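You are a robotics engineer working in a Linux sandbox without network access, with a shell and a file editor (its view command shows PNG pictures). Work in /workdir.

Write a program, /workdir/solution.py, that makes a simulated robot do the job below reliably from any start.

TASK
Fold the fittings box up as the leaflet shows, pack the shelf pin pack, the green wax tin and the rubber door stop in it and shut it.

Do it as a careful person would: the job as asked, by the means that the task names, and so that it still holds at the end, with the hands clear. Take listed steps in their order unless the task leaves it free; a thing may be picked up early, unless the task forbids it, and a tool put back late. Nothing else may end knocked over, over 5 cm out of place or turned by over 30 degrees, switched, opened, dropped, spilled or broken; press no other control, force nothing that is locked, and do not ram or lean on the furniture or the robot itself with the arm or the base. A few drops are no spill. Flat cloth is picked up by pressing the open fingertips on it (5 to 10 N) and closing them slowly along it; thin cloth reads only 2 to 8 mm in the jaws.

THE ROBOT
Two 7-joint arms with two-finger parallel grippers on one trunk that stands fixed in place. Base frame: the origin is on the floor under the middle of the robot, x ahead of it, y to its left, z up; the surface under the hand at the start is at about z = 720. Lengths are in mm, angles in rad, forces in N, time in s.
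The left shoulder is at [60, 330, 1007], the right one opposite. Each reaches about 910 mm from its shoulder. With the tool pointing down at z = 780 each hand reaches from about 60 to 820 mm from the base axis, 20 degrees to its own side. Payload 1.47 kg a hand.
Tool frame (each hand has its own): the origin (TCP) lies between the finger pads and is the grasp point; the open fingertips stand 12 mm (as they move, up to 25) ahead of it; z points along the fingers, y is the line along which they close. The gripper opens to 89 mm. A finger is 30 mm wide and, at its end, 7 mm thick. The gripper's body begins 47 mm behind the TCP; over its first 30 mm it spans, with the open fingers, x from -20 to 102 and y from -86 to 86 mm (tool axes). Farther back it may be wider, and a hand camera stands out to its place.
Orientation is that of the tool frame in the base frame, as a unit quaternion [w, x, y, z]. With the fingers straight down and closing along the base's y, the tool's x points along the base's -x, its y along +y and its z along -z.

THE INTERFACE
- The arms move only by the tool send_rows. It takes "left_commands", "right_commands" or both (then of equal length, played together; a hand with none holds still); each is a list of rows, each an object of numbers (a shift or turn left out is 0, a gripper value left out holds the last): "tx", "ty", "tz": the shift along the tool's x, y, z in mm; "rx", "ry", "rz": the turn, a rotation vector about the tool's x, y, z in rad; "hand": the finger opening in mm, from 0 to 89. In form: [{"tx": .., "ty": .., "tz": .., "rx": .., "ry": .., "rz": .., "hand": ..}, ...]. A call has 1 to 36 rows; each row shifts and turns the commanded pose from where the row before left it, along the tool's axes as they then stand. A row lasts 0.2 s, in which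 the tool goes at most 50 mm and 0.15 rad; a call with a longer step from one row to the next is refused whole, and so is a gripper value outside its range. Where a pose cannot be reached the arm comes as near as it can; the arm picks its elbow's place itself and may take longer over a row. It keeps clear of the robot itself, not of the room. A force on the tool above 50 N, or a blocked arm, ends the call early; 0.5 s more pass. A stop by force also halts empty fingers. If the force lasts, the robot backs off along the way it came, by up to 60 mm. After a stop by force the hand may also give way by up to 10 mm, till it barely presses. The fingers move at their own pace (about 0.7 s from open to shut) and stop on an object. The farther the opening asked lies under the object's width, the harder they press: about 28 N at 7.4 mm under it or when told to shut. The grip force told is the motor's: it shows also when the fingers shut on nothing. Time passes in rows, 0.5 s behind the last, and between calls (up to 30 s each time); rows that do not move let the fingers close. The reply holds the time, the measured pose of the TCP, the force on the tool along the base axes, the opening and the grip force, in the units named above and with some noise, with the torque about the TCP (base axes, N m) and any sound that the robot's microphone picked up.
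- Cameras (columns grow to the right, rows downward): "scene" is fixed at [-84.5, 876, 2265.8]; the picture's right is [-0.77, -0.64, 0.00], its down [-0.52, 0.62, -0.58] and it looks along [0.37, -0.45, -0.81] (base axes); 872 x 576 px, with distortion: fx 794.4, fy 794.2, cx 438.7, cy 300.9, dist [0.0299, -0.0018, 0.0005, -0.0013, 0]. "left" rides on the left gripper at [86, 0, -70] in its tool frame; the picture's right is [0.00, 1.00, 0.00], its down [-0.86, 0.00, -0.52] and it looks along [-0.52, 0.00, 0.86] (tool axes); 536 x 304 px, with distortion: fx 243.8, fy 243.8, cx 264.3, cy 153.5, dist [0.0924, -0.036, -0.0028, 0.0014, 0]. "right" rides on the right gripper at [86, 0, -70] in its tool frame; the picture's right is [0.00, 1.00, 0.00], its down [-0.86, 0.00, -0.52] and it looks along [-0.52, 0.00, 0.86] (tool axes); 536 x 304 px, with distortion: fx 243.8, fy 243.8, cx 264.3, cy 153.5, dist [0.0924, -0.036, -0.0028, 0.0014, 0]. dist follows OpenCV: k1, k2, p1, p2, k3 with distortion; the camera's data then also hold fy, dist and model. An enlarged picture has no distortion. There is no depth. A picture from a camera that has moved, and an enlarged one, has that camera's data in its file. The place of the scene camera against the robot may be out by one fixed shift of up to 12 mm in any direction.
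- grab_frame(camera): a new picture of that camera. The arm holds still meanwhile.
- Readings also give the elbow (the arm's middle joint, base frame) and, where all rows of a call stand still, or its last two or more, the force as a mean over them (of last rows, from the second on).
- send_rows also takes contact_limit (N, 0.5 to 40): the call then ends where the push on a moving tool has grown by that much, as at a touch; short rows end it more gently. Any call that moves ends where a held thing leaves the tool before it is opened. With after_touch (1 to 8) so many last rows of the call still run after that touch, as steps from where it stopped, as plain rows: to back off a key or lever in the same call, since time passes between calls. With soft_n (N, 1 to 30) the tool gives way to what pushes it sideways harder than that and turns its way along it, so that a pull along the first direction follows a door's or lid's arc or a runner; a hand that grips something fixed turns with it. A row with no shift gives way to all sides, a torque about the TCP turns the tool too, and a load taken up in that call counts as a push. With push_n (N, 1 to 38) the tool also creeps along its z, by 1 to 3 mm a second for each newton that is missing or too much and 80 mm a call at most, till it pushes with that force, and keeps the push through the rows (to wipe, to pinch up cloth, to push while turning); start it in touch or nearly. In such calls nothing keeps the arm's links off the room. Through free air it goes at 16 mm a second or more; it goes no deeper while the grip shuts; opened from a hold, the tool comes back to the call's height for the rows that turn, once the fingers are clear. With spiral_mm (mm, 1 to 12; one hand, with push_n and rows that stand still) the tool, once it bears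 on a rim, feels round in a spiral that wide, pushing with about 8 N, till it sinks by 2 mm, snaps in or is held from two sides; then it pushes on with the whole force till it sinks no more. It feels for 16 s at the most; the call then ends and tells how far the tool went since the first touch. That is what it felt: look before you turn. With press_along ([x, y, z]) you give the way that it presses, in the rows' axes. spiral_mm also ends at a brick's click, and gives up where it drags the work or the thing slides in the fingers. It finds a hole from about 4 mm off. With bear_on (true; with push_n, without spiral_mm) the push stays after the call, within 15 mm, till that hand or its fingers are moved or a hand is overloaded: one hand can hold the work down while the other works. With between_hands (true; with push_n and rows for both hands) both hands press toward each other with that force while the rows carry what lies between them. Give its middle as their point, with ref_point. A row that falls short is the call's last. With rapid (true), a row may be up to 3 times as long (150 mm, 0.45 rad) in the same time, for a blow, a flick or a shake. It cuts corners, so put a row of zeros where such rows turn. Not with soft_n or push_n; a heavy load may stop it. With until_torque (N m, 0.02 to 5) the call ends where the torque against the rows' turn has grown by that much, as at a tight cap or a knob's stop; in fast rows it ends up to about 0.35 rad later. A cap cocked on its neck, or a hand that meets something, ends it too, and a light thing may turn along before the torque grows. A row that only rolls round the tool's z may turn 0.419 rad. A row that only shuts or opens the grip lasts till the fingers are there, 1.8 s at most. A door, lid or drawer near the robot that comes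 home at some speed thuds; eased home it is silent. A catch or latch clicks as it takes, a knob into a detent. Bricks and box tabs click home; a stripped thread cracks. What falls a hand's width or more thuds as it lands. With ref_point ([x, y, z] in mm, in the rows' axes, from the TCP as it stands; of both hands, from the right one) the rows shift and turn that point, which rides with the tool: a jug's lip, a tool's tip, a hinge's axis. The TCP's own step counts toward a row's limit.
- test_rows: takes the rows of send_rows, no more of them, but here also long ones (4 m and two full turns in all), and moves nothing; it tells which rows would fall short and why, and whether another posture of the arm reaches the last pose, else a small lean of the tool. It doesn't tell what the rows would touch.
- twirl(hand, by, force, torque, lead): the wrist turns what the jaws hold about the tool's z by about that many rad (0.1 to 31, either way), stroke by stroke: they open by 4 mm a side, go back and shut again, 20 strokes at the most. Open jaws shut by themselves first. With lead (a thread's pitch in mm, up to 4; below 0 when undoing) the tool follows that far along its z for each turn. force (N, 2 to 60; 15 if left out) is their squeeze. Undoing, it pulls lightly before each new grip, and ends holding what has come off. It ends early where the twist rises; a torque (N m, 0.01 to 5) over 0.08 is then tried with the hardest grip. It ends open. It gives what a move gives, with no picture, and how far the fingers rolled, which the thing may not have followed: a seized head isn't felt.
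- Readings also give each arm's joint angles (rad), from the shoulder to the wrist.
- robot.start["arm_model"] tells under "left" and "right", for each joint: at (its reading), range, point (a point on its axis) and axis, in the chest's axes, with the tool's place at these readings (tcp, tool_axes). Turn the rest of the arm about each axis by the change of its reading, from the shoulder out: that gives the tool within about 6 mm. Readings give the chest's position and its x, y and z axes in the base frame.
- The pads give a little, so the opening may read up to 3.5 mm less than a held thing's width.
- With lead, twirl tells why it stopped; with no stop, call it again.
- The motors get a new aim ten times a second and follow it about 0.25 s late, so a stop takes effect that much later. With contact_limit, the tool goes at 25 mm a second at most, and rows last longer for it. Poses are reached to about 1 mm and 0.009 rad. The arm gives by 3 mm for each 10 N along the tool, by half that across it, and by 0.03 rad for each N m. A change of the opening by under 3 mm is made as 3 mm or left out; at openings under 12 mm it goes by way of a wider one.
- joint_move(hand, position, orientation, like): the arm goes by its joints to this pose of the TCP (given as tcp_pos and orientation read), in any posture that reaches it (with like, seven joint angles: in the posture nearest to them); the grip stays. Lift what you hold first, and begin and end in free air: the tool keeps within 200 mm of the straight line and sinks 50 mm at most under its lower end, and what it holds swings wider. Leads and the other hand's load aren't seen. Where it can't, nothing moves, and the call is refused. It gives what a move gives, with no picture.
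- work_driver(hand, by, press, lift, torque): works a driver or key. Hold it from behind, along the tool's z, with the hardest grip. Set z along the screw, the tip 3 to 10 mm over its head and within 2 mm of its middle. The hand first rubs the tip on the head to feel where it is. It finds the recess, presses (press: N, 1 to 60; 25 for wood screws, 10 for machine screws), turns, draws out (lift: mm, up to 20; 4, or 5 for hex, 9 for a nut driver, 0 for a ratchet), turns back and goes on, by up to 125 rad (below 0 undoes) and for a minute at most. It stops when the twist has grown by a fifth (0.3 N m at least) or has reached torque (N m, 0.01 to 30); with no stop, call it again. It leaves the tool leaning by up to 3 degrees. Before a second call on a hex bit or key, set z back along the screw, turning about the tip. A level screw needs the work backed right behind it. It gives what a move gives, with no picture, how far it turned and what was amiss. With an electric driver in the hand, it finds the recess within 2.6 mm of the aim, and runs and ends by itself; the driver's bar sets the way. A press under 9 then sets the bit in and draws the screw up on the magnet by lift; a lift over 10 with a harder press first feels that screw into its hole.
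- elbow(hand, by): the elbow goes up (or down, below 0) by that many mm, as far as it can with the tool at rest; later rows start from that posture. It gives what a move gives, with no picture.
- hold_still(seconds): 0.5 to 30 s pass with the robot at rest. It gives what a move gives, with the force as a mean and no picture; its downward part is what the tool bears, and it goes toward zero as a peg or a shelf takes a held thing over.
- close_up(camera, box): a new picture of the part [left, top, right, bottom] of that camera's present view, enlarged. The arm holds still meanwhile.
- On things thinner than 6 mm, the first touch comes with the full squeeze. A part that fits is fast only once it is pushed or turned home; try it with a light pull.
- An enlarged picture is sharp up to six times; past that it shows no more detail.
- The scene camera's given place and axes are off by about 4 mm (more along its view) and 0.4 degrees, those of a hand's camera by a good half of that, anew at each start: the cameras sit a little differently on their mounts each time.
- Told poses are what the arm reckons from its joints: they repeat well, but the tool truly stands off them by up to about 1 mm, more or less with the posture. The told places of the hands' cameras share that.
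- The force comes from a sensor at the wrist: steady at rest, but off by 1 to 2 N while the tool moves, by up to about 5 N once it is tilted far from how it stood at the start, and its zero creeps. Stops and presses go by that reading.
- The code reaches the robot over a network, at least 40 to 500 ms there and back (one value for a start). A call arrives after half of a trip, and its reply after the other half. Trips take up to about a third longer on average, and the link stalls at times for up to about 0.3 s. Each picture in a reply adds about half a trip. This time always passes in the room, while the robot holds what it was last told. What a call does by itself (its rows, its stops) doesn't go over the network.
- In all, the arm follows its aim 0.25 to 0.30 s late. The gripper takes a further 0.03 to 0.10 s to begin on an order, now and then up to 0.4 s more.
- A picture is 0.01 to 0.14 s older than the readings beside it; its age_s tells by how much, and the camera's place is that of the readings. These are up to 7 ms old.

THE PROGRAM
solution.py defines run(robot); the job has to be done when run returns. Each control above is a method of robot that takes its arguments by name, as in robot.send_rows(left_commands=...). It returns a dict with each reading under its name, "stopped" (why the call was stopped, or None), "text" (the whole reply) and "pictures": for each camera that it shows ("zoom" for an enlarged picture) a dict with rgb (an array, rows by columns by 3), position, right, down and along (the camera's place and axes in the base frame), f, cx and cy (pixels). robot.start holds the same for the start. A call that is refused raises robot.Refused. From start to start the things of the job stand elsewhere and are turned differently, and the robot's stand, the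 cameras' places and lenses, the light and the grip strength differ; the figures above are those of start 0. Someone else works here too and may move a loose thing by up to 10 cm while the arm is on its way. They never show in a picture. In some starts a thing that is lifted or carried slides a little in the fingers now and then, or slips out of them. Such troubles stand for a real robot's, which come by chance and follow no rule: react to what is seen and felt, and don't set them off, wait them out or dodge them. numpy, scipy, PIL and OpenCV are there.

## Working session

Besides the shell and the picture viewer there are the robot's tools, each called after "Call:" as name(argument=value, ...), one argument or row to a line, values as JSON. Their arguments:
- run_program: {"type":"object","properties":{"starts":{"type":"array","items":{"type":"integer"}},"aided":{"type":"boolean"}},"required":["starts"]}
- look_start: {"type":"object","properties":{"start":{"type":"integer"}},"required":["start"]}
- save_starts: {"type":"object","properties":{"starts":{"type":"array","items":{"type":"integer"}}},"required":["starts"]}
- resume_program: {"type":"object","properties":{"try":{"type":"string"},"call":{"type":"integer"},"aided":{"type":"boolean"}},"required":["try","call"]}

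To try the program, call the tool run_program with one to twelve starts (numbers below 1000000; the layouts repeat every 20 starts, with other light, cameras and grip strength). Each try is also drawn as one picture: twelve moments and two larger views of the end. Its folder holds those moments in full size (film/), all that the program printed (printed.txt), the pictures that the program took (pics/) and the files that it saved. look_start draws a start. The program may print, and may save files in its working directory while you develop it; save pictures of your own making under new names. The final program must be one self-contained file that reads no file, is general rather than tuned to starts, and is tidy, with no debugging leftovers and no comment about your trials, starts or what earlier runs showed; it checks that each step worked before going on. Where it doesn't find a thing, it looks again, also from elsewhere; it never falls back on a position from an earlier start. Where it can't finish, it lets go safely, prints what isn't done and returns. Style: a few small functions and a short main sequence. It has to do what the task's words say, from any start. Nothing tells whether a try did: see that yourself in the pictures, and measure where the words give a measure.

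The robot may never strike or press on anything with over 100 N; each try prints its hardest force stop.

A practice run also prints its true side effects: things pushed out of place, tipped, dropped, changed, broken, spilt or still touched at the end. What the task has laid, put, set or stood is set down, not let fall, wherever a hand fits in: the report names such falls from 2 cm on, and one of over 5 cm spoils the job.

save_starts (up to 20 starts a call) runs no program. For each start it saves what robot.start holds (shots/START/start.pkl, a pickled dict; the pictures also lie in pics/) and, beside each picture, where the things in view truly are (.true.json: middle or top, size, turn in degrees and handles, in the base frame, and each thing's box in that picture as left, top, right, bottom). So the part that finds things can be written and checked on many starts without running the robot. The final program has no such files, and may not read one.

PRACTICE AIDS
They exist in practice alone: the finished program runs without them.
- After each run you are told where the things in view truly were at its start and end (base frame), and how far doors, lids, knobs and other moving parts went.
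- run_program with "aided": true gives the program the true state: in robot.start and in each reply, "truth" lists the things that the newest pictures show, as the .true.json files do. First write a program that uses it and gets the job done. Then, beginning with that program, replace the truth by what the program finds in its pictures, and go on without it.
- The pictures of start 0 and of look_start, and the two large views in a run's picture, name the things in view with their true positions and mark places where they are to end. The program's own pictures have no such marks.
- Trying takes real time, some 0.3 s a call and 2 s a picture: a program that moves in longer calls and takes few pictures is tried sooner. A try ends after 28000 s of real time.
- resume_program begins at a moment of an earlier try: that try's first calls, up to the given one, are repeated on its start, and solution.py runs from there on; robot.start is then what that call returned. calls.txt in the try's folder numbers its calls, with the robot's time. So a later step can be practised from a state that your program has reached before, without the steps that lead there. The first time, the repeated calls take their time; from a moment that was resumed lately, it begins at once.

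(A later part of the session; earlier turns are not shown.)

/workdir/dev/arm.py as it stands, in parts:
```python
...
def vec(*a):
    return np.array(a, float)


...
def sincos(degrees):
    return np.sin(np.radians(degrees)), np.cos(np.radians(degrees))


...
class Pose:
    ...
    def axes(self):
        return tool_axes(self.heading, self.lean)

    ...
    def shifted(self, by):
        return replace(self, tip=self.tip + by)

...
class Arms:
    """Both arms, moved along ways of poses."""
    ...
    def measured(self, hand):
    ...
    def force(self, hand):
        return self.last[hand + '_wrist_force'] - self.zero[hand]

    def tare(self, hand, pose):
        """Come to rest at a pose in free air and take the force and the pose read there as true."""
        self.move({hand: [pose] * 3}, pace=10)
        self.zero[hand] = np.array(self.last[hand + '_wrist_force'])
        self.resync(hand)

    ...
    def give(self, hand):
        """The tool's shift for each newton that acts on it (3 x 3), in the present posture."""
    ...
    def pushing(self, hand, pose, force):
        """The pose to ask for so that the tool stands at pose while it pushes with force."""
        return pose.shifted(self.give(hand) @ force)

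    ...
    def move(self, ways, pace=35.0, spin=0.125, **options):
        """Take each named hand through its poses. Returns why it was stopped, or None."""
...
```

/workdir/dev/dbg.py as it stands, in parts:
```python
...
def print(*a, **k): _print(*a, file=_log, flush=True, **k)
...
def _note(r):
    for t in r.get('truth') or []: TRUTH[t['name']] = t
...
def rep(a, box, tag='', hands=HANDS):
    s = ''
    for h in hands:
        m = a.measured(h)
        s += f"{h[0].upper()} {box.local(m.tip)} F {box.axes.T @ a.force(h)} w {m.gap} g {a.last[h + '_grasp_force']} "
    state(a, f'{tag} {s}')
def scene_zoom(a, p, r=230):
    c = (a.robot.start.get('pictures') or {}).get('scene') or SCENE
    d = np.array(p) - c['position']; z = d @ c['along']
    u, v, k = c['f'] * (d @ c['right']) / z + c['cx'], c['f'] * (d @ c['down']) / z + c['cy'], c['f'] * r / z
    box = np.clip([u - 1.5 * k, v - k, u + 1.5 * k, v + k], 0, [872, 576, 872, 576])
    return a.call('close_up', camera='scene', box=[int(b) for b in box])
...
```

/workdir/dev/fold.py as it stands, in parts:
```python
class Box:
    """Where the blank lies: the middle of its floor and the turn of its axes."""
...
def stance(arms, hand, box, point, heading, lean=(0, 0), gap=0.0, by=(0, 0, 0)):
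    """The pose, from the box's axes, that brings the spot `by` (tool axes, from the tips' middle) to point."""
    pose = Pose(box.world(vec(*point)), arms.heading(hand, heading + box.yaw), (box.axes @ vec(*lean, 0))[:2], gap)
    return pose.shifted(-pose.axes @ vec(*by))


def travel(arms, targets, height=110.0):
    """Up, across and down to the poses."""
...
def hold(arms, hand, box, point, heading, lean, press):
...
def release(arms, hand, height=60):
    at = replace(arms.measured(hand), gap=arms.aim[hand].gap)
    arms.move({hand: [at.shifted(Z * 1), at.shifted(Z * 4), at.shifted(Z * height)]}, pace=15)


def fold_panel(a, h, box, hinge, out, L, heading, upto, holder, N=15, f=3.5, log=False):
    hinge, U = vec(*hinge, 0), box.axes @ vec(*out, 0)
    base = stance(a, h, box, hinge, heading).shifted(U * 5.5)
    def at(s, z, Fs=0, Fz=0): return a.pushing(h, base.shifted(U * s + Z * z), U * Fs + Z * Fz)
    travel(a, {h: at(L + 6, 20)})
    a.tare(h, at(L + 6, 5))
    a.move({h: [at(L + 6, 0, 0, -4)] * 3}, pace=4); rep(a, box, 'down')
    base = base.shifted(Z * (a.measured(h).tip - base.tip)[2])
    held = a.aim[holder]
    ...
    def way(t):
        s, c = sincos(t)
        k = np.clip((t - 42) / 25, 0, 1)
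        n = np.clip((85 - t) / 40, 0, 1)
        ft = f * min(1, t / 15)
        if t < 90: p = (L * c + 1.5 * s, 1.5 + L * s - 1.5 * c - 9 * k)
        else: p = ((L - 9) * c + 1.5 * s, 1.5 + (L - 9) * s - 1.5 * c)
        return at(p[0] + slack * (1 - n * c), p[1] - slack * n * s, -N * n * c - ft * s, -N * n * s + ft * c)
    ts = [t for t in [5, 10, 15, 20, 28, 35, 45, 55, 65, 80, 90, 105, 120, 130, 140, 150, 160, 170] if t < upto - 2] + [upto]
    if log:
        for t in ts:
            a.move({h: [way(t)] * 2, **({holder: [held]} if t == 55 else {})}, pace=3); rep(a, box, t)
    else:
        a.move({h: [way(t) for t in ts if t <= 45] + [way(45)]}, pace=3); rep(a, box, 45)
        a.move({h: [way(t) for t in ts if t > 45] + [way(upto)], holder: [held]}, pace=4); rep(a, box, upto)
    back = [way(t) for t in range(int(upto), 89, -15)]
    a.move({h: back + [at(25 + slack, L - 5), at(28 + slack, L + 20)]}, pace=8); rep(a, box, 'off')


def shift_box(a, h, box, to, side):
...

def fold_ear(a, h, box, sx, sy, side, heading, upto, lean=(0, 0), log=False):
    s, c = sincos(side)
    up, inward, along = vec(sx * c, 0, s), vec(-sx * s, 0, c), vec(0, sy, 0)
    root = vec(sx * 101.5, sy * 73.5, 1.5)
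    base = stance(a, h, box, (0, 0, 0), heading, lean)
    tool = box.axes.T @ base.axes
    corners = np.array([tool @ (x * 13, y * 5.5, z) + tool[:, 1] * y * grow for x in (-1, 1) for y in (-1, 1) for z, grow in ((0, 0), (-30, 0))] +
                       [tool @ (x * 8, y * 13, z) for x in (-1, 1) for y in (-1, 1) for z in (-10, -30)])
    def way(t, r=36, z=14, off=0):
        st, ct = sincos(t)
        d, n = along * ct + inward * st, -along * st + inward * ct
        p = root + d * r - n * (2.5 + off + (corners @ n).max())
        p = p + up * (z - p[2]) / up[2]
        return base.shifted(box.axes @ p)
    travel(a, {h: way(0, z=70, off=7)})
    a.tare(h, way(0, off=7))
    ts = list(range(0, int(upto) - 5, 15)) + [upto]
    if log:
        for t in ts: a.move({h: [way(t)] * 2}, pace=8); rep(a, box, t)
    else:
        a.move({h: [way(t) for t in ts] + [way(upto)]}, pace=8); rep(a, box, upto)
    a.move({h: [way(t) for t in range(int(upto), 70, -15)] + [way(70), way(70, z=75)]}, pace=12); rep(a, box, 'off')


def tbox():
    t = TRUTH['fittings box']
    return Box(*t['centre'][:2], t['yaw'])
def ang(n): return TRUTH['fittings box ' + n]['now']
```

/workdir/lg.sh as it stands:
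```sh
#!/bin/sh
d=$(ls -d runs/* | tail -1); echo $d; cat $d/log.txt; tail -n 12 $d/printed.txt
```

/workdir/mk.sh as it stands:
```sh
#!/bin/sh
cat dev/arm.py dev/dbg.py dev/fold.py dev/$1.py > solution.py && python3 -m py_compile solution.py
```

Call:
resume_program(
  try="018_start1",
  call=22,
  aided=true,
)

```text
start 1: the program ran to its end; ended at 159 s after 64 calls; force stops 0; side effects: none; picture: runs/019_start1/film.png
truly, at the start (base frame, mm): fittings box middle [538.0, -135.0, 722.0], turned -157.0 degrees; shelf pin pack middle [634.0, 244.0, 733.0], turned 9.0 degrees; fittings box inside top [539.0, -136.0, 723.0], turned -157.0 degrees; green wax tin middle [458.0, 93.0, 732.0], turned -17.0 degrees; rubber door stop middle [559.0, 119.0, 735.0], turned -4.0 degrees; fittings box right side middle [424.0, -184.0, 722.0], turned to -0.0 degrees (shut 90.0, open 0.0); fittings box inner wall middle [478.0, 3.0, 722.0], turned to 0.0 degrees (shut 90.0, open 0.0); watch cushion middle [433.0, 370.0, 737.0], turned -90.0 degrees; fittings box right front ear middle [384.0, -91.0, 722.0], turned to -0.0 degrees (shut 90.0, open 0.0); fittings box right back ear middle [464.0, -275.0, 722.0], turned to 0.0 degrees (shut 90.0, open 0.0); watch cushion middle [513.0, 370.0, 737.0], turned -90.0 degrees; fittings box wall top middle [488.0, -20.0, 722.0], turned to 0.0 degrees (shut 90.0, open 0.0); fittings box front wall middle [498.0, -44.0, 722.0], turned to -0.0 degrees (shut 90.0, open 0.0); fittings box back wall middle [577.0, -226.0, 722.0], turned to -0.1 degrees (shut 90.0, open 0.0); watch cushion middle [593.0, 370.0, 737.0], turned -90.0 degrees; fittings box left front ear middle [611.0, 8.0, 722.0], turned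 to -0.0 degrees (shut 90.0, open 0.0)
truly, at the end (base frame, mm): fittings box middle [516.0, -169.0, 722.0], turned 180.0 degrees; shelf pin pack middle [634.0, 244.0, 733.0], turned 9.0 degrees; fittings box inside top [516.0, -170.0, 723.0], turned 180.0 degrees; green wax tin middle [458.0, 93.0, 732.0], turned -17.0 degrees; rubber door stop middle [559.0, 119.0, 735.0], turned -4.0 degrees; fittings box right back ear middle [426.0, -241.0, 753.0], turned to 90.5 degrees (shut 90.0, open 0.0); fittings box right side middle [404.0, -168.0, 742.0], turned to 62.3 degrees (shut 90.0, open 0.0); fittings box right lid wing middle [401.0, -364.0, 722.0], turned to 0.0 degrees (shut 90.0, open 0.0); fittings box back wall middle [516.0, -268.0, 722.0], turned to 0.0 degrees (shut 90.0, open 0.0); fittings box front wall middle [516.0, -69.0, 722.0], turned to 0.0 degrees (shut 90.0, open 0.0); fittings box wall top middle [517.0, -43.0, 722.0], turned to -0.0 degrees (shut 90.0, open 0.0); fittings box lid middle [515.0, -362.0, 722.0], turned to -0.0 degrees (shut 90.0, open 0.0); fittings box right front ear middle [404.0, -66.0, 741.0], turned to -0.9 degrees (shut 90.0, open 0.0); fittings box inner wall middle [517.0, -18.0, 722.0], turned to -0.0 degrees (shut 90.0, open 0.0); fittings box left front ear middle [631.0, -67.0, 740.0], turned to -0.7 degrees (shut 90.0, open 0.0); fittings box left side middle [630.0, -169.0, 740.0], turned to 56.6 degrees (shut 90.0, open 0.0)
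truly, parts that move: fittings box right side turns from 90 (shut) to 0 (open) degrees: -0 at the start, -0 to 136.7 on the way, 62.3 at the end; fittings box inner wall turns from 90 (shut) to 0 (open) degrees: 0 at the start, 0 to 0 on the way, -0 at the end; fittings box right front ear turns from 90 (shut) to 0 (open) degrees: -0 at the start, -4 to -0 on the way, -0.9 at the end; fittings box right back ear turns from 90 (shut) to 0 (open) degrees: 0 at the start, -4 to 170 on the way, 90.5 at the end; fittings box wall top turns from 90 (shut) to 0 (open) degrees: 0 at the start, 0 to 0 on the way, -0 at the end; fittings box front wall turns from 90 (shut) to 0 (open) degrees: -0 at the start, -0 to -0 on the way, 0 at the end; fittings box back wall turns from 90 (shut) to 0 (open) degrees: -0.1 at the start, -0.1 to -0 on the way, 0 at the end; fittings box left front ear turns from 90 (shut) to 0 (open) degrees: -0 at the start, -0.7 to 0.1 on the way, -0.7 at the end
```

```bash
cd /workdir && ./lg.sh
```

```text
runs/019_start1
hold L [ 15.6 -45.5   3.3] F [ 1.4 -1.5 37.2] w 0.0 g 22.8 R [-155.    29.4  110.8] F [-0.1  0.2  0.2] w 0.0 g 20.8  [7] t 68.8 box [517.0, -168.0, 721.0] -180.0 0 | Rside=70.8 Rback_ear=-1.0 Rfront_ear=-0.9
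down L [ 15.6 -45.5   3.3] F [ 0.9 -1.4 36.9] w 0.0 g 22.2 R [-158.2   30.     1.9] F [3.4 0.4 7.8] w 0.0 g 20.7  [10] t 73.8 box [517.0, -168.0, 721.0] -180.0 0 | Rside=70.8 Rback_ear=-1.0 Rfront_ear=-0.9
press L [ 15.6 -45.4   3.3] F [ 6.4  0.1 35.9] w 0.0 g 22.6 R [-151.6   30.5    1.8] F [-9.7  0.6  2.1] w 0.0 g 20.7  [12] t 77.0 box [517.0, -168.0, 721.0] -180.0 0 | Rside=70.8 Rback_ear=-1.0 Rfront_ear=-0.9
press L [ 15.7 -45.3   3.3] F [ 6.5  0.1 36. ] w 0.0 g 22.1 R [-150.9   30.9    1.7] F [-13.6   0.1   0.7] w 0.0 g 20.6  [13] t 78.5 box [517.0, -168.0, 721.0] -180.0 0 | Rside=70.8 Rback_ear=-1.0 Rfront_ear=-0.9
5 L [ 15.7 -45.4   3.2] F [ 8.  -1.3 36.8] w 0.0 g 22.5 R [-150.5   31.1    5. ] F [-12.7   0.8  -0.3] w 0.0 g 20.7  [14] t 79.8 box [516.0, -169.0, 721.0] 180.0 0 | Rside=70.8 Rback_ear=-1.0 Rfront_ear=-0.9 Lside=4.2
10 L [ 15.7 -45.3   3.2] F [ 8.  -1.5 36.9] w 0.0 g 22.1 R [-149.8   31.2    8.8] F [-12.9   0.5  -0.7] w 0.0 g 20.1  [15] t 81.1 box [516.0, -169.0, 721.0] 180.0 0 | Rside=70.8 Rback_ear=-1.0 Rfront_ear=-0.9 Lside=9.0
15 L [ 15.8 -45.3   3.2] F [ 8.  -1.4 36.9] w 0.0 g 22.4 R [-148.9   31.3   12.4] F [-12.3   0.6  -1.3] w 0.0 g 20.6  [16] t 82.4 box [516.0, -169.0, 721.0] 180.0 0 | Rside=70.8 Rback_ear=-1.0 Rfront_ear=-0.9 Lside=13.6
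20 L [ 15.8 -45.3   3.2] F [ 7.9 -1.3 36.8] w 0.0 g 22.4 R [-148.2   31.3   15.3] F [-12.6   1.   -0.5] w 0.0 g 20.7  [17] t 83.7 box [516.0, -169.0, 721.0] 180.0 0 | Rside=70.8 Rback_ear=-1.0 Rfront_ear=-0.9 Lside=17.8
28 L [ 15.8 -45.3   3.2] F [ 7.9 -1.3 36.8] w 0.0 g 22.2 R [-145.3   31.5   21.4] F [-12.6   1.1   1.3] w 0.0 g 21.0  [18] t 85.0 box [516.0, -169.0, 721.0] 180.0 0 | Rside=70.8 Rback_ear=-1.0 Rfront_ear=-0.9 Lside=26.4
35 L [ 15.8 -45.3   3.2] F [ 7.9 -1.5 36.9] w 0.0 g 22.8 R [-142.8   31.4   25.8] F [-12.2   1.4   2.6] w 0.0 g 20.7  [19] t 86.3 box [516.0, -169.0, 721.0] 180.0 0 | Rside=70.8 Rback_ear=-1.0 Rfront_ear=-0.9 Lside=32.9
45 L [ 15.8 -45.3   3.2] F [ 7.9 -1.4 36.7] w 0.0 g 22.8 R [-138.2   31.3   31.6] F [-11.8   1.1   4.8] w 0.0 g 21.1  [20] t 87.8 box [516.0, -169.0, 721.0] 180.0 0 | Rside=70.8 Rback_ear=-1.0 Rfront_ear=-0.9 Lside=42.3
55 L [ 15.9 -45.3   3.3] F [ 1.1 -2.  37.5] w 0.0 g 22.9 R [-134.2   31.4   35.5] F [-10.2   1.6   5.5] w 0.0 g 21.1  [21] t 89.1 box [516.0, -169.0, 721.0] 180.0 0 | Rside=70.8 Rback_ear=-1.0 Rfront_ear=-0.9 Lside=49.7
65 L [ 15.9 -45.4   3.3] F [ 1.4 -1.9 37.6] w 0.0 g 23.2 R [-129.3   31.4   38.8] F [-9.6  1.2  7.4] w 0.0 g 21.3  [22] t 90.4 box [516.0, -169.0, 721.0] 180.0 0 | Rside=70.8 Rback_ear=-1.0 Rfront_ear=-0.9 Lside=57.2
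80 L [ 15.9 -45.3   3.3] F [ 1.1 -1.7 37.3] w 0.0 g 22.7 R [-118.4   31.5   44.4] F [-6.4  0.7  7.7] w 0.0 g 21.2  [23] t 92.1 box [516.0, -169.0, 721.0] 180.0 0 | Rside=70.8 Rback_ear=-1.0 Rfront_ear=-0.9 Lside=73.1
90 L [ 16.  -45.3   3.3] F [ 1.1 -1.7 37.3] w 0.0 g 22.0 R [-110.    31.5   46.2] F [-4.7  0.9  8.6] w 0.0 g 20.8  [24] t 93.6 box [516.0, -169.0, 721.0] 180.0 0 | Rside=70.8 Rback_ear=-1.0 Rfront_ear=-0.9 Lside=84.0
105 L [ 16.  -45.4   3.3] F [ 1.4 -1.9 37.6] w 0.0 g 22.6 R [-98.2  30.2  39.2] F [-3.5 -0.2  0.9] w 0.0 g 20.4  [25] t 95.2 box [516.0, -169.0, 721.0] 180.0 0 | Rside=70.8 Rback_ear=-1.0 Rfront_ear=-0.9 Lside=103.4
120 L [ 16.  -45.4   3.3] F [ 1.4 -2.  37.5] w 0.0 g 22.3 R [-88.   30.1  35.4] F [-3.6  0.2  0.4] w 0.0 g 20.8  [26] t 96.9 box [516.0, -169.0, 721.0] 180.0 0 | Rside=70.8 Rback_ear=-1.0 Rfront_ear=-0.9 Lside=119.3
130 L [ 16.  -45.3   3.3] F [ 1.5 -1.9 37.6] w 0.0 g 22.9 R [-83.1  30.2  32.6] F [-3.2 -0.2  1.3] w 0.0 g 20.2  [27] t 98.4 box [516.0, -169.0, 721.0] 180.0 0 | Rside=70.8 Rback_ear=-1.0 Rfront_ear=-0.9 Lside=127.7
138 L [ 16.  -45.3   3.3] F [ 1.4 -1.9 37.5] w 0.0 g 23.0 R [-79.5  30.1  29.8] F [-3.5 -0.3  2.5] w 0.0 g 20.7  [28] t 99.7 box [516.0, -169.0, 721.0] 180.0 0 | Rside=70.8 Rback_ear=-1.0 Rfront_ear=-0.9 Lside=134.4
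off L [ 16.  -45.3   3.3] F [ 1.5 -1.9 37.6] w 0.0 g 22.7 R [-133.6   30.1   67.5] F [-0.2 -0.1  0.1] w 0.0 g 21.4  [29] t 104.2 box [516.0, -169.0, 721.0] 180.0 0 | Rside=70.8 Rback_ear=-1.0 Rfront_ear=-0.9 Lfront_ear=-0.7 Lside=72.1 Lback_ear=-0.7
EARS
0 L [ 16.  -45.3   3.3] F [ 1.5 -1.8 37.6] w 0.0 g 23.0 R [-131.1  109.9   14.4] F [-0.  -0.1 -0.4] w 0.0 g 21.4  [33] t 110.0 box [516.0, -169.0, 721.0] 180.0 0 | Rside=70.8 Rback_ear=-1.0 Rfront_ear=-0.9 Lfront_ear=-0.7 Lside=72.1 Lback_ear=-0.7
15 L [ 16.  -45.3   3.3] F [ 1.7 -2.1 37.9] w 0.0 g 23.4 R [-121.6  114.9   14.2] F [-0.6  0.1 -0.6] w 0.0 g 21.1  [34] t 111.2 box [516.0, -169.0, 721.0] 180.0 0 | Rside=70.8 Rback_ear=-1.0 Rfront_ear=-0.9 Lfront_ear=-0.7 Lside=73.8 Lback_ear=7.6
30 L [ 15.9 -45.3   3.3] F [ 1.3 -1.8 37.5] w 0.0 g 22.7 R [-109.4  117.1   14.2] F [-1.1 -0.1 -0.2] w 0.0 g 20.4  [35] t 112.5 box [516.0, -169.0, 721.0] 180.0 0 | Rside=70.8 Rback_ear=-1.0 Rfront_ear=-0.9 Lfront_ear=-0.7 Lside=84.8 Lback_ear=13.4
45 L [ 15.9 -45.3   3.3] F [ 1.5 -1.7 37.6] w 0.0 g 22.4 R [-95.9 115.6  13.9] F [-0.9  0.1 -0.6] w 0.0 g 20.9  [36] t 113.8 box [516.0, -169.0, 721.0] 180.0 0 | Rside=70.8 Rback_ear=-1.0 Rfront_ear=-0.9 Lfront_ear=-0.7 Lside=89.3 Lback_ear=28.5
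60 L [ 15.9 -45.3   3.3] F [ 1.4 -1.6 37.6] w 0.0 g 22.8 R [-83.9 110.4  13.9] F [-0.8  0.5 -0.2] w 0.0 g 20.6  [37] t 115.1 box [516.0, -169.0, 721.0] 180.0 0 | Rside=70.8 Rback_ear=-1.0 Rfront_ear=-0.9 Lfront_ear=-0.7 Lside=89.1 Lback_ear=48.0
75 L [ 15.9 -45.3   3.3] F [ 1.4 -1.5 37.4] w 0.0 g 22.6 R [-74.3 101.3  14.3] F [-0.4  0.6  0.1] w 0.0 g 20.9  [38] t 116.4 box [516.0, -169.0, 721.0] 180.0 0 | Rside=70.8 Rback_ear=-1.0 Rfront_ear=-0.9 Lfront_ear=-0.7 Lside=88.1 Lback_ear=70.1
90 L [ 15.9 -45.3   3.3] F [ 1.3 -1.7 37.5] w 0.0 g 22.4 R [-67.6  89.6  14.1] F [-0.2  0.7  0.1] w 0.0 g 22.2  [39] t 117.7 box [516.0, -169.0, 721.0] 180.0 0 | Rside=70.8 Rback_ear=-1.0 Rfront_ear=-0.9 Lfront_ear=-0.7 Lside=84.2 Lback_ear=90.3
105 L [ 15.9 -45.3   3.3] F [ 1.4 -1.7 37.5] w 0.0 g 22.3 R [-64.5  79.9  14. ] F [ 0.   0.5 -0.1] w 0.0 g 21.0  [40] t 119.0 box [516.0, -169.0, 721.0] 180.0 0 | Rside=70.8 Rback_ear=-1.0 Rfront_ear=-0.9 Lfront_ear=-0.7 Lside=78.6 Lback_ear=107.7
120 L [ 15.9 -45.2   3.3] F [ 1.3 -1.6 37.4] w 0.0 g 22.2 R [-64.   69.5  14.1] F [0.2 0.2 0. ] w 0.0 g 20.6  [41] t 120.3 box [516.0, -169.0, 721.0] 180.0 0 | Rside=70.8 Rback_ear=-1.0 Rfront_ear=-0.9 Lfront_ear=-0.7 Lside=75.5 Lback_ear=123.1
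135 L [ 15.9 -45.2   3.3] F [ 1.4 -1.7 37.5] w 0.0 g 22.8 R [-67.4  58.6  14.3] F [0.1 0.4 0.2] w 0.0 g 21.2  [42] t 121.6 box [516.0, -169.0, 721.0] 180.0 0 | Rside=70.8 Rback_ear=-1.0 Rfront_ear=-0.9 Lfront_ear=-0.7 Lside=72.0 Lback_ear=137.8
150 L [ 15.9 -45.2   3.3] F [ 1.7 -1.7 37.7] w 0.0 g 21.8 R [-73.4  49.7  13.9] F [ 0.2  0.5 -0.1] w 0.0 g 20.8  [43] t 122.9 box [516.0, -169.0, 721.0] 180.0 0 | Rside=70.7 Rback_ear=-1.0 Rfront_ear=-0.9 Lfront_ear=-0.7 Lside=68.8 Lback_ear=150.7
165 L [ 15.9 -45.2   3.3] F [ 1.5 -1.6 37.5] w 0.0 g 22.6 R [-81.8  42.1  14.5] F [ 0.3  0.2 -0.1] w 0.0 g 20.7  [44] t 124.2 box [516.0, -169.0, 721.0] 180.0 0 | Rside=70.7 Rback_ear=-1.0 Rfront_ear=-0.9 Lfront_ear=-0.7 Lside=66.2 Lback_ear=162.9
178 L [ 15.9 -45.2   3.3] F [ 1.2 -1.5 37.3] w 0.0 g 22.5 R [-92.   38.2  14.6] F [0.9 0.8 0.5] w 0.0 g 20.8  [45] t 125.5 box [516.0, -169.0, 721.0] 180.0 0 | Rside=70.7 Rback_ear=-1.0 Rfront_ear=-0.9 Lfront_ear=-0.7 Lside=55.8 Lback_ear=172.0
off L [ 15.9 -45.2   3.3] F [ 1.4 -1.6 37.5] w 0.0 g 21.9 R [-96.4 104.2  75.1] F [-0.  -0.2 -0.4] w 0.0 g 20.3  [46] t 129.6 box [516.0, -169.0, 721.0] 180.0 0 | Rside=70.7 Rback_ear=-1.0 Rfront_ear=-0.9 Lfront_ear=-0.7 Lside=56.6 Lback_ear=93.0
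0 L [ 15.9 -45.2   3.3] F [ 1.6 -1.7 37.9] w 0.0 g 22.7 R [133.1 109.5  14.3] F [ 0.2 -0.1  0. ] w 0.0 g 20.7  [49] t 136.2 box [516.0, -169.0, 721.0] 180.0 0 | Rside=70.7 Rback_ear=1.4 Rfront_ear=-0.9 Lfront_ear=-0.7 Lside=56.6 Lback_ear=93.0
15 L [ 15.9 -45.2   3.3] F [ 1.2 -1.6 37.4] w 0.0 g 22.7 R [123.2 115.1  14.5] F [ 0.5 -0.5 -0.3] w 0.0 g 21.1  [50] t 137.5 box [516.0, -169.0, 721.0] 180.0 0 | Rside=76.0 Rback_ear=9.9 Rfront_ear=-0.9 Lfront_ear=-0.7 Lside=56.6 Lback_ear=93.0
30 L [ 15.8 -45.2   3.3] F [ 1.3 -1.5 37.3] w 0.0 g 22.7 R [111.2 118.1  14.2] F [ 0.8 -0.4  0.1] w 0.0 g 21.0  [51] t 138.8 box [516.0, -169.0, 721.0] 180.0 0 | Rside=84.4 Rback_ear=17.0 Rfront_ear=-0.9 Lfront_ear=-0.7 Lside=56.6 Lback_ear=93.0
45 L [ 15.8 -45.2   3.3] F [ 1.3 -1.5 37.4] w 0.0 g 22.7 R [ 97.7 115.9  14.2] F [0.2 0.7 0.2] w 0.0 g 20.7  [52] t 140.1 box [516.0, -169.0, 721.0] 180.0 0 | Rside=85.9 Rback_ear=34.1 Rfront_ear=-0.9 Lfront_ear=-0.7 Lside=56.6 Lback_ear=93.0
60 L [ 15.8 -45.2   3.3] F [ 1.3 -1.3 37.4] w 0.0 g 22.5 R [ 84.3 110.7  14.1] F [0.5 0.6 0.5] w 0.0 g 21.4  [53] t 141.4 box [516.0, -169.0, 721.0] 180.0 0 | Rside=87.7 Rback_ear=51.7 Rfront_ear=-0.9 Lfront_ear=-0.7 Lside=56.6 Lback_ear=93.0
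75 L [ 15.8 -45.2   3.3] F [ 1.3 -1.4 37.2] w 0.0 g 22.1 R [ 74.4 101.3  14.6] F [0.2 0.5 0.5] w 0.0 g 21.2  [54] t 142.7 box [516.0, -169.0, 721.0] 180.0 0 | Rside=85.7 Rback_ear=71.7 Rfront_ear=-0.9 Lfront_ear=-0.7 Lside=56.6 Lback_ear=93.0
90 L [ 15.8 -45.2   3.3] F [ 1.1 -1.3 37.3] w 0.0 g 22.6 R [68.1 89.7 13.8] F [0.  0.4 0.3] w 0.0 g 21.2  [55] t 144.0 box [516.0, -169.0, 721.0] 180.0 0 | Rside=81.6 Rback_ear=88.9 Rfront_ear=-0.9 Lfront_ear=-0.7 Lside=56.6 Lback_ear=93.0
105 L [ 15.8 -45.2   3.3] F [ 1.3 -1.4 37.2] w 0.0 g 22.5 R [64.7 80.5 14.2] F [-0.5  0.4  0.5] w 0.0 g 21.0  [56] t 145.3 box [516.0, -169.0, 721.0] 180.0 0 | Rside=77.2 Rback_ear=103.2 Rfront_ear=-0.9 Lfront_ear=-0.7 Lside=56.6 Lback_ear=93.0
120 L [ 15.8 -45.2   3.3] F [ 1.3 -1.4 37.2] w 0.0 g 22.5 R [64.4 70.  14.2] F [-0.2  0.3  0.3] w 0.0 g 20.7  [57] t 146.6 box [516.0, -169.0, 721.0] 180.0 0 | Rside=73.8 Rback_ear=118.0 Rfront_ear=-0.9 Lfront_ear=-0.7 Lside=56.6 Lback_ear=93.0
135 L [ 15.8 -45.2   3.3] F [ 1.2 -1.3 37.3] w 0.0 g 22.6 R [67.4 59.9 14.2] F [-0.2  0.   0.3] w 0.0 g 20.8  [58] t 147.9 box [516.0, -169.0, 721.0] 180.0 0 | Rside=71.3 Rback_ear=131.8 Rfront_ear=-0.9 Lfront_ear=-0.7 Lside=56.6 Lback_ear=93.0
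150 L [ 15.8 -45.2   3.3] F [ 1.4 -1.5 37.4] w 0.0 g 22.9 R [74.2 50.4 14.1] F [-0.4 -0.1 -0.1] w 0.0 g 20.9  [59] t 149.2 box [516.0, -169.0, 721.0] 180.0 0 | Rside=67.6 Rback_ear=145.8 Rfront_ear=-0.9 Lfront_ear=-0.7 Lside=56.6 Lback_ear=93.0
165 L [ 15.8 -45.2   3.3] F [ 1.2 -1.4 37.4] w 0.0 g 22.2 R [82.9 42.8 13.6] F [-0.5  0.   0. ] w 0.0 g 20.7  [60] t 150.5 box [516.0, -169.0, 721.0] 180.0 0 | Rside=65.8 Rback_ear=158.6 Rfront_ear=-0.9 Lfront_ear=-0.7 Lside=56.6 Lback_ear=93.0
178 L [ 15.8 -45.2   3.3] F [ 1.1 -1.5 37.3] w 0.0 g 22.2 R [92.8 38.6 14.3] F [-0.5 -0.4  0.4] w 0.0 g 20.6  [61] t 151.8 box [516.0, -169.0, 721.0] 180.0 0 | Rside=62.3 Rback_ear=170.0 Rfront_ear=-0.9 Lfront_ear=-0.7 Lside=56.6 Lback_ear=93.0
off L [ 15.8 -45.1   3.3] F [ 0.7 -1.  36.7] w 0.0 g 22.2 R [ 99.9 105.2  75.6] F [-0.  -0.1  0.2] w 0.0 g 21.0  [62] t 155.9 box [516.0, -169.0, 721.0] 180.0 0 | Rside=62.3 Rback_ear=90.5 Rfront_ear=-0.9 Lfront_ear=-0.7 Lside=56.6 Lback_ear=93.0
released L [ 15.7 -45.4 124. ] F [-0.2  0.1  0.2] w 0.0 g 22.9 R [ 99.2 104.9  75.5] F [-0.2 -0.2  0. ] w 0.0 g 21.0  [63] t 159.1 box [516.0, -169.0, 722.0] 180.0 0 | Rside=62.3 Rback_ear=90.5 Rfront_ear=-0.9 Lfront_ear=-0.7 Lside=56.6 Lback_ear=93.0
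```

```bash
cd /workdir && python3 - <<'EOF'
s=open('dev/fold.py').read()
s=s.replace("""    back = [way(t)""","""    if upto > 170:
        for t in range(upto + 5, 205, 5):
            if np.linalg.norm(a.force(h)) > 35: break
            a.move({h: [way(upto).shifted(-Z * (t - upto) * 0.6)] * 2}, pace=3); rep(a, box, t)
    back = [way(t)""")
open('dev/fold.py','w').write(s)
EOF
cat > dev/e9.py <<'EOF'
def run(robot):
    a = Arms(robot); _note(robot.start)
    to = Box(515, -170, 180)
    scene_zoom(a, to.origin)
    box = tbox()
    travel(a, {'right': stance(a, 'right', box, (-155, 30, 110), 90)})
    hold(a, 'left', box, (25, -55), 0, (0, -25), 36); rep(a, box, 'hold')
    fold_panel(a, 'right', box, (-101.5, 20), (-1, 0), 45.5, 90, 175, 'left', log=True)
    scene_zoom(a, to.origin)
    release(a, 'left', 120); rep(a, box, 'released')
    scene_zoom(a, to.origin)
EOF
./mk.sh e9
```

```text
(no output)
```

Call:
resume_program(
  try="018_start1",
  call=22,
  aided=true,
)

```text
start 1: the program ran to its end; ended at 124 s after 44 calls; force stops 0; side effects: none; picture: runs/020_start1/film.png
truly, at the start (base frame, mm): fittings box middle [538.0, -135.0, 722.0], turned -157.0 degrees; shelf pin pack middle [634.0, 244.0, 733.0], turned 9.0 degrees; fittings box inside top [539.0, -136.0, 723.0], turned -157.0 degrees; green wax tin middle [458.0, 93.0, 732.0], turned -17.0 degrees; rubber door stop middle [559.0, 119.0, 735.0], turned -4.0 degrees; fittings box right side middle [424.0, -184.0, 722.0], turned to -0.0 degrees (shut 90.0, open 0.0); fittings box inner wall middle [478.0, 3.0, 722.0], turned to 0.0 degrees (shut 90.0, open 0.0); watch cushion middle [433.0, 370.0, 737.0], turned -90.0 degrees; fittings box right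 front ear middle [384.0, -91.0, 722.0], turned to -0.0 degrees (shut 90.0, open 0.0); fittings box right back ear middle [464.0, -275.0, 722.0], turned to 0.0 degrees (shut 90.0, open 0.0); watch cushion middle [513.0, 370.0, 737.0], turned -90.0 degrees; fittings box wall top middle [488.0, -20.0, 722.0], turned to 0.0 degrees (shut 90.0, open 0.0); fittings box front wall middle [498.0, -44.0, 722.0], turned to -0.0 degrees (shut 90.0, open 0.0); fittings box back wall middle [577.0, -226.0, 722.0], turned to -0.1 degrees (shut 90.0, open 0.0); watch cushion middle [593.0, 370.0, 737.0], turned -90.0 degrees; fittings box left front ear middle [611.0, 8.0, 722.0], turned to -0.0 degrees (shut 90.0, open 0.0)
truly, at the end (base frame, mm): fittings box middle [515.0, -169.0, 722.0], turned 179.0 degrees; shelf pin pack middle [634.0, 244.0, 733.0], turned 9.0 degrees; fittings box inside top [515.0, -171.0, 723.0], turned 179.0 degrees; green wax tin middle [458.0, 93.0, 732.0], turned -17.0 degrees; rubber door stop middle [559.0, 119.0, 735.0], turned -4.0 degrees; fittings box left side middle [614.0, -170.0, 744.0], turned to 95.3 degrees (shut 90.0, open 0.0); fittings box left back ear middle [631.0, -262.0, 745.0], turned to -43.7 degrees (shut 90.0, open 0.0); fittings box left front ear middle [635.0, -76.0, 746.0], turned to -43.6 degrees (shut 90.0, open 0.0); fittings box front wall middle [516.0, -70.0, 722.0], turned to 0.0 degrees (shut 90.0, open 0.0); fittings box right front ear middle [407.0, -66.0, 743.0], turned to -0.9 degrees (shut 90.0, open 0.0); fittings box wall top middle [516.0, -44.0, 722.0], turned to -0.0 degrees (shut 90.0, open 0.0); fittings box right side middle [406.0, -168.0, 743.0], turned to 70.8 degrees (shut 90.0, open 0.0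); fittings box inner wall middle [517.0, -18.0, 722.0], turned to -0.0 degrees (shut 90.0, open 0.0); fittings box back wall middle [514.0, -268.0, 722.0], turned to 0.0 degrees (shut 90.0, open 0.0); fittings box left lid wing middle [627.0, -366.0, 722.0], turned to 0.0 degrees (shut 90.0, open 0.0); fittings box right back ear middle [405.0, -267.0, 743.0], turned to -1.0 degrees (shut 90.0, open 0.0)
truly, parts that move: fittings box right side turns from 90 (shut) to 0 (open) degrees: -0 at the start, -0 to 70.8 on the way, 70.8 at the end; fittings box inner wall turns from 90 (shut) to 0 (open) degrees: 0 at the start, 0 to 0 on the way, -0 at the end; fittings box right front ear turns from 90 (shut) to 0 (open) degrees: -0 at the start, -0.9 to -0 on the way, -0.9 at the end; fittings box right back ear turns from 90 (shut) to 0 (open) degrees: 0 at the start, -1 to 0 on the way, -1 at the end; fittings box wall top turns from 90 (shut) to 0 (open) degrees: 0 at the start, 0 to 0 on the way, -0 at the end; fittings box front wall turns from 90 (shut) to 0 (open) degrees: -0 at the start, -0 to -0 on the way, 0 at the end; fittings box back wall turns from 90 (shut) to 0 (open) degrees: -0.1 at the start, -0.1 to -0 on the way, 0 at the end; fittings box left front ear turns from 90 (shut) to 0 (open) degrees: -0 at the start, -78.9 to -0 on the way, -43.6 at the end
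```

```bash
cd /workdir && ./lg.sh | sed 's/L \[.*\] w 0.0 g ...... *R/R/' | tail -22
```

```text
28 L [ 26.4 -54.4   3.3] F [ 6.2  1.3 35.2] w 0.0 g 22.8 R [-144.6   22.    20.7] F [-13.8   1.5   1.5] w 0.0 g 20.8  [21] t 88.8 box [515.0, -169.0, 721.0] 179.0 0 | Rside=70.8 Rback_ear=-1.0 Lside=25.7 Rfront_ear=-0.9
35 L [ 26.4 -54.5   3.3] F [ 6.2  1.1 35.4] w 0.0 g 22.4 R [-142.    22.4   25.5] F [-13.3   1.8   3.1] w 0.0 g 21.1  [22] t 90.1 box [515.0, -169.0, 721.0] 179.0 0 | Rside=70.8 Rback_ear=-1.0 Lside=32.6 Rfront_ear=-0.9
45 L [ 26.5 -54.5   3.4] F [ 6.1  1.  35.2] w 0.0 g 22.6 R [-137.8   22.1   30.5] F [-13.    1.3   5.1] w 0.0 g 21.2  [23] t 91.6 box [515.0, -169.0, 721.0] 179.0 0 | Rside=70.8 Rback_ear=-1.0 Lside=40.9 Rfront_ear=-0.9
55 L [ 26.5 -54.8   3.4] F [ 0.6 -0.6 36.7] w 0.0 g 22.6 R [-134.1   22.2   34.6] F [-11.4   1.6   6.2] w 0.0 g 20.3  [24] t 92.8 box [515.0, -169.0, 721.0] 179.0 0 | Rside=70.8 Rback_ear=-1.0 Lside=47.9 Rfront_ear=-0.9
65 L [ 26.6 -54.8   3.4] F [ 0.8 -0.5 36.7] w 0.0 g 22.5 R [-129.5   22.1   37.8] F [-10.7   1.4   7.7] w 0.0 g 21.1  [25] t 94.1 box [515.0, -169.0, 721.0] 179.0 0 | Rside=70.8 Rback_ear=-1.0 Lside=55.3 Rfront_ear=-0.9
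80 L [ 26.6 -54.8   3.4] F [ 0.7 -0.4 36.5] w 0.0 g 22.4 R [-118.7   21.9   43.8] F [-7.   1.5  8.2] w 0.0 g 20.7  [26] t 95.8 box [515.0, -169.0, 721.0] 179.0 0 | Rside=70.8 Rback_ear=-1.0 Lside=71.3 Rfront_ear=-0.9
90 L [ 26.6 -54.8   3.4] F [ 0.9 -0.8 37. ] w 0.0 g 22.7 R [-106.    19.7   40.1] F [-3.2  0.   1.3] w 0.0 g 20.4  [27] t 97.3 box [515.0, -169.0, 721.0] 179.0 0 | Rside=70.8 Rback_ear=-1.0 Lside=91.6 Rfront_ear=-0.9
105 L [ 26.6 -54.8   3.4] F [ 0.9 -0.5 36.8] w 0.0 g 22.3 R [-97.5  19.7  39.1] F [-3.4 -0.9  1.9] w 0.0 g 20.7  [28] t 99.0 box [515.0, -169.0, 721.0] 179.0 0 | Rside=70.8 Rback_ear=-1.0 Lside=102.8 Rfront_ear=-0.9
120 L [ 26.6 -54.8   3.4] F [ 0.9 -0.6 36.7] w 0.0 g 22.3 R [-87.9  19.6  35.9] F [-2.6 -0.5  2.8] w 0.0 g 21.1  [29] t 100.7 box [515.0, -169.0, 721.0] 179.0 0 | Rside=70.8 Rback_ear=-1.0 Lside=117.7 Rfront_ear=-0.9
130 L [ 26.6 -54.8   3.3] F [ 0.5 -0.2 36.5] w 0.0 g 23.0 R [-82.4  19.9  32.1] F [-2.3 -0.2  2.6] w 0.0 g 21.1  [30] t 102.2 box [515.0, -169.0, 721.0] 179.0 0 | Rside=70.8 Rback_ear=-1.0 Lside=128.0 Rfront_ear=-0.9
140 L [ 26.7 -54.8   3.4] F [ 0.5 -0.1 36.6] w 0.0 g 22.3 R [-78.9  19.5  28.8] F [-4.   0.2  3. ] w 0.0 g 20.9  [31] t 103.7 box [515.0, -169.0, 721.0] 179.0 0 | Rside=70.8 Rback_ear=-1.0 Lfront_ear=-1.2 Lside=135.0 Lback_ear=-1.2 Rfront_ear=-0.9
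150 L [ 26.6 -54.8   3.4] F [ 0.4 -0.  36.3] w 0.0 g 22.6 R [-76.7  19.8  26.5] F [-4.   0.   7.6] w 0.0 g 20.9  [32] t 105.2 box [515.0, -169.0, 721.0] 179.0 0 | Rside=70.8 Rback_ear=-1.0 Lfront_ear=-8.6 Lside=139.0 Lback_ear=-8.6 Rfront_ear=-0.9
160 L [ 26.6 -54.9   3.4] F [ 0.4 -0.  36.2] w 0.0 g 22.5 R [-74.7  19.8  23.8] F [-1.6  0.3 13.8] w 0.0 g 20.4  [33] t 106.7 box [515.0, -169.0, 721.0] 179.0 0 | Rside=70.8 Rback_ear=-1.0 Lfront_ear=-19.4 Lside=143.6 Lback_ear=-19.4 Rfront_ear=-0.9
170 L [ 26.6 -54.9   3.4] F [ 0.   0.3 36. ] w 0.0 g 22.3 R [-73.4  19.5  20.7] F [-0.6  0.8 18.3] w 0.0 g 20.9  [34] t 108.2 box [515.0, -169.0, 721.0] 179.0 0 | Rside=70.8 Rback_ear=-1.0 Lfront_ear=-32.9 Lside=148.4 Lback_ear=-32.9 Rfront_ear=-0.9
175 L [ 26.6 -54.9   3.4] F [ 0.1  0.1 36. ] w 0.0 g 22.9 R [-71.4  19.5  15.1] F [ 0.3 -0.2 15.2] w 0.0 g 20.9  [35] t 109.5 box [515.0, -169.0, 721.0] 179.0 0 | Rside=70.8 Rback_ear=-1.0 Lfront_ear=-69.2 Lside=158.6 Lback_ear=-69.2 Rfront_ear=-0.9
180 L [ 26.6 -54.9   3.4] F [ 0.1  0.4 35.7] w 0.0 g 22.4 R [-71.2  19.4  14.3] F [ 2.  -0.4 18.9] w 0.0 g 20.5  [36] t 110.6 box [515.0, -169.0, 721.0] 179.0 0 | Rside=70.8 Rback_ear=-1.0 Lfront_ear=-75.6 Lside=160.1 Lback_ear=-75.6 Rfront_ear=-0.9
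185 L [ 26.6 -54.9   3.4] F [-0.3  0.7 35.4] w 0.0 g 23.1 R [-71.6  19.5  13.8] F [ 3.9 -0.1 23.8] w 0.0 g 20.7  [37] t 111.7 box [515.0, -169.0, 721.0] 179.0 0 | Rside=70.8 Rback_ear=-1.0 Lfront_ear=-77.9 Lside=160.7 Lback_ear=-77.8 Rfront_ear=-0.9
190 L [ 26.6 -54.9   3.4] F [-0.3  0.6 35.7] w 0.0 g 22.6 R [-72.8  19.5  13.1] F [ 4.5  0.6 28.1] w 0.0 g 20.5  [38] t 113.0 box [515.0, -169.0, 721.0] 179.0 0 | Rside=70.8 Rback_ear=-1.0 Lfront_ear=-78.9 Lside=161.0 Lback_ear=-78.9 Rfront_ear=-0.9
195 L [ 26.6 -54.9   3.4] F [-0.5  0.8 35.4] w 0.0 g 22.3 R [-73.4  19.2  12.8] F [ 5.8  0.7 32. ] w 0.0 g 20.8  [39] t 114.3 box [515.0, -169.0, 721.0] 179.0 0 | Rside=70.8 Rback_ear=-1.0 Lfront_ear=-78.9 Lside=161.2 Lback_ear=-78.9 Rfront_ear=-0.9
200 L [ 26.6 -54.9   3.4] F [-0.5  0.7 35.3] w 0.0 g 22.7 R [-74.1  19.5  12.2] F [ 6.5  0.5 36.8] w 0.0 g 20.9  [40] t 115.5 box [515.0, -169.0, 721.0] 179.0 0 | Rside=70.8 Rback_ear=-1.0 Lfront_ear=-78.9 Lside=161.4 Lback_ear=-78.9 Rfront_ear=-0.9
off L [ 26.6 -54.9   3.4] F [ 0.5  0.2 36.2] w 0.0 g 22.5 R [-133.    20.3   67.2] F [-0.1 -0.1 -0.1] w 0.0 g 21.4  [41] t 120.2 box [515.0, -169.0, 721.0] 179.0 0 | Rside=70.8 Rback_ear=-1.0 Lfront_ear=-43.6 Lside=95.3 Lback_ear=-43.7 Rfront_ear=-0.9
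released L [ 27.  -55.1 122.8] F [0.  0.  0.1] w 0.0 g 22.8 R [-133.3   20.3   66.7] F [-0.  -0.2 -0.2] w 0.0 g 20.2  [43] t 123.6 box [515.0, -169.0, 722.0] 179.0 0 | Rside=70.8 Rback_ear=-1.0 Lfront_ear=-43.6 Lside=95.3 Lback_ear=-43.7 Rfront_ear=-0.9
```

```bash
cd /workdir && python3 - <<'EOF'
s=open('dev/fold.py').read()
i=s.index("    if upto > 170:"); j=s.index("    back = [way(t)")
s=s[:i]+"""    if squash:
        for _ in range(3):
            lack = squash - a.force(h)[2]
            if lack < 2.5: break
            a.move({h: [a.pushing(h, a.aim[h], -Z * lack)] * 3}, pace=3); rep(a, box, 'squash')
"""+s[j:]
s=s.replace("N=15, f=3.5, log=False","N=15, f=3.5, log=False, squash=0")
s=s.replace("back = [way(t) for t in range(int(upto), 89, -15)]","back = [way(t) for t in range(int(upto), 84, -10)]")
i=s.index("def fold_ear"); j=s.index("def tbox")
s=s[:i]+'''def finger_shape(gap, side):
    """Corners of one finger in tool axes, from the point between the fingertips."""
    pad = [(x * 14, side * (gap / 2 + y), z) for x in (-1, 1) for y in (0, 6) for z in (0, -30)]
    return np.array(pad + [(x * 8, side * (gap / 2 + 13), -12) for x in (-1, 1)])


def fold_ear(a, h, box, sx, sy, heading, last_gap=12, log=False):
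    root, inward, along = vec(sx * 101.5, sy * 73.5, 0), vec(-sx, 0, 0), vec(0, sy, 0)
    base = stance(a, h, box, (0, 0, 0), heading)
    tool = box.axes.T @ base.axes
    side = np.sign(tool[:, 1] @ inward)
    def way(t, z=14, off=0):
        gap = np.interp(t, [20, 75, 135], [0, 58, 50])
        st, ct = sincos(t)
        d, n = along * ct + inward * st, -along * st + inward * ct
        corners = (finger_shape(gap, side) if t > 0 else np.r_[finger_shape(0, 1), finger_shape(0, -1)]) @ tool.T
        middle = tool[:, 1] * side * (gap / 2 + 3) * (t > 0)
        p = root + d * 36 - n * (1.5 + off + ((corners - middle) @ n).max()) - middle
        return replace(base.shifted(box.axes @ (p + Z * z)), gap=gap)
    def pinch(gap):
        return replace(base.shifted(box.axes @ (root - along * 30 + inward * (gap / 2 - 0.5) + Z * 14)), gap=gap)
    travel(a, {h: way(-50, z=70, off=4)})
    a.tare(h, way(-50, off=4))
    path = [way(t) for t in range(-45, 136, 15)] + [pinch(36), pinch(24), pinch(last_gap)]
    if log:
        for p in path: a.move({h: [p] * 2}, pace=8); rep(a, box, '', [h])
    else:
        a.move({h: path + path[-1:] * 2}, pace=8); rep(a, box, 'pinch', [h])
    a.move({h: [pinch(24), pinch(36)] + [way(t) for t in (135, 120, 105, 90, 80)] + [way(80, z=75)]}, pace=10); rep(a, box, 'off', [h])


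def roll_front(a, h, box, holder, heading, N=10, log=False):
    U = box.axes @ -Y
    base = stance(a, h, box, (0, -76.5, 0), heading)
    L = 94.5
    def at(s, z, Fs=0, Fz=0): return a.pushing(h, base.shifted(U * (s + 5.5) + Z * z), U * Fs + Z * Fz)
    travel(a, {h: at(L + 7, 20)})
    a.tare(h, at(L + 7, 5))
    a.move({h: [at(L + 7, 0, 0, -4)] * 3}, pace=4); rep(a, box, 'down')
    dz = (a.measured(h).tip - base.tip)[2]
    base = base.shifted(Z * dz)
    held = a.aim[holder]
    a.move({h: [at(L, 0, -3, -3)]}, pace=2)
    a.move({h: [at(L, 0, -N, -2)] * 3, holder: [a.pushing(holder, held, U * N * 0.5)]}, pace=2); rep(a, box, 'press')
    for _ in range(3):
        lack = N - U @ a.force(h)
        if lack < 1.5: break
        base = base.shifted(-U * (U @ a.give(h) @ U) * lack)
        a.move({h: [at(L, 0, -N, -2)] * 3}, pace=2); rep(a, box, 'press')
    slack = U @ (a.measured(h).tip - base.tip) - L - 5.5
    def way(t):
        s, c = sincos(t)
        k = np.clip((t - 35) / 25, 0, 1)
        n = np.clip((65 - t) / 30, 0, 1)
        ft = 2 * min(1, t / 15)
        return at(L * c + 1.5 * s + slack * (1 - n * c), 1.5 + L * s - 1.5 * c - 14 * k - slack * n * s, -N * n * c - ft * s, -N * n * s + ft * c)
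    def leaned(y, z, lean, gap, push=0):
        """The inner edge of the inner finger's tip at (y, z)."""
        s, c = sincos(lean)
        p = stance(a, h, box, (0, y - gap / 2 * c, z + dz - gap / 2 * s), heading, (0, -lean), gap)
        return a.pushing(h, p, -U * push)
    def over(b):
        sh, ch = sincos(b / 2); s, c = sincos(b)
        y, z = -76.5 + 6.8 * sh + 32 * s - 1.5 * c, 46.5 + 6.8 * ch + 32 * c + 1.5 * s
        if b < 90:
            k = np.clip(1 - b / 60, 0, 1)
            return leaned(y - 5 * k, z - 3 * k, 33, 45, 3)
        zo = np.interp(b, [90, 120, 150, 180], [28, 22, 17, 14.5])
        return leaned(y, z, np.degrees(np.arctan2(z - zo, y + 78)), np.hypot(z - zo, y + 78), np.interp(b, [90, 150], [3, 7]))
    path = [(t, way(t)) for t in (5, 10, 15, 20, 28, 35, 45, 55, 65, 75)] + [(f'b{b}', over(b)) for b in (0, 20, 40, 60, 75, 90, 105, 120, 135, 150, 160, 170, 180)]
    for t, p in path:
        a.move({h: [p] * 2}, pace=4, spin=0.06); rep(a, box, t, [h])
        if t in ('b0', 'b90', 'b135', 'b180'): scene_zoom(a, box.origin, 160)
    a.move({h: [replace(p, gap=0)] * 5}); rep(a, box, 'squeeze', [h])
    return held


'''+s[j:]
open('dev/fold.py','w').write(s)
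EOF
cat > dev/e9.py <<'EOF'
def run(robot):
    a = Arms(robot); _note(robot.start)
    box = Box(538, -134.7, -156.6)
    scene_zoom(a, box.origin)
    hold(a, 'left', box, (-25, -55), 0, (0, -25), 36); rep(a, box, 'hold')
    fold_panel(a, 'right', box, (101.5, 20), (1, 0), 45.5, 90, 170, 'left', squash=20)
    release(a, 'left', 120); rep(a, box, 'released')
    to = Box(515, -170, 180)
    shift_box(a, 'right', tbox(), to, ang('right side'))
    scene_zoom(a, to.origin)
    box = tbox()
    travel(a, {'right': stance(a, 'right', box, (-155, 30, 110), 90)})
    hold(a, 'left', box, (25, -55), 0, (0, -25), 36); rep(a, box, 'hold')
    fold_panel(a, 'right', box, (-101.5, 20), (-1, 0), 45.5, 90, 170, 'left', squash=20)
    release(a, 'left', 120); rep(a, box, 'released')
    scene_zoom(a, to.origin)
    print('EARS')
    assert ang('left side') > 60
    box = tbox()
    hold(a, 'left', box, (0, -55), 0, (0, -25), 15); rep(a, box, 'hold')
    fold_ear(a, 'right', box, -1, 1, 90, log=True)
    fold_ear(a, 'right', box, 1, 1, 90)
    release(a, 'left', 120); rep(a, box, 'released')
    scene_zoom(a, to.origin)
EOF
./mk.sh e9
```

```text
(no output)
```

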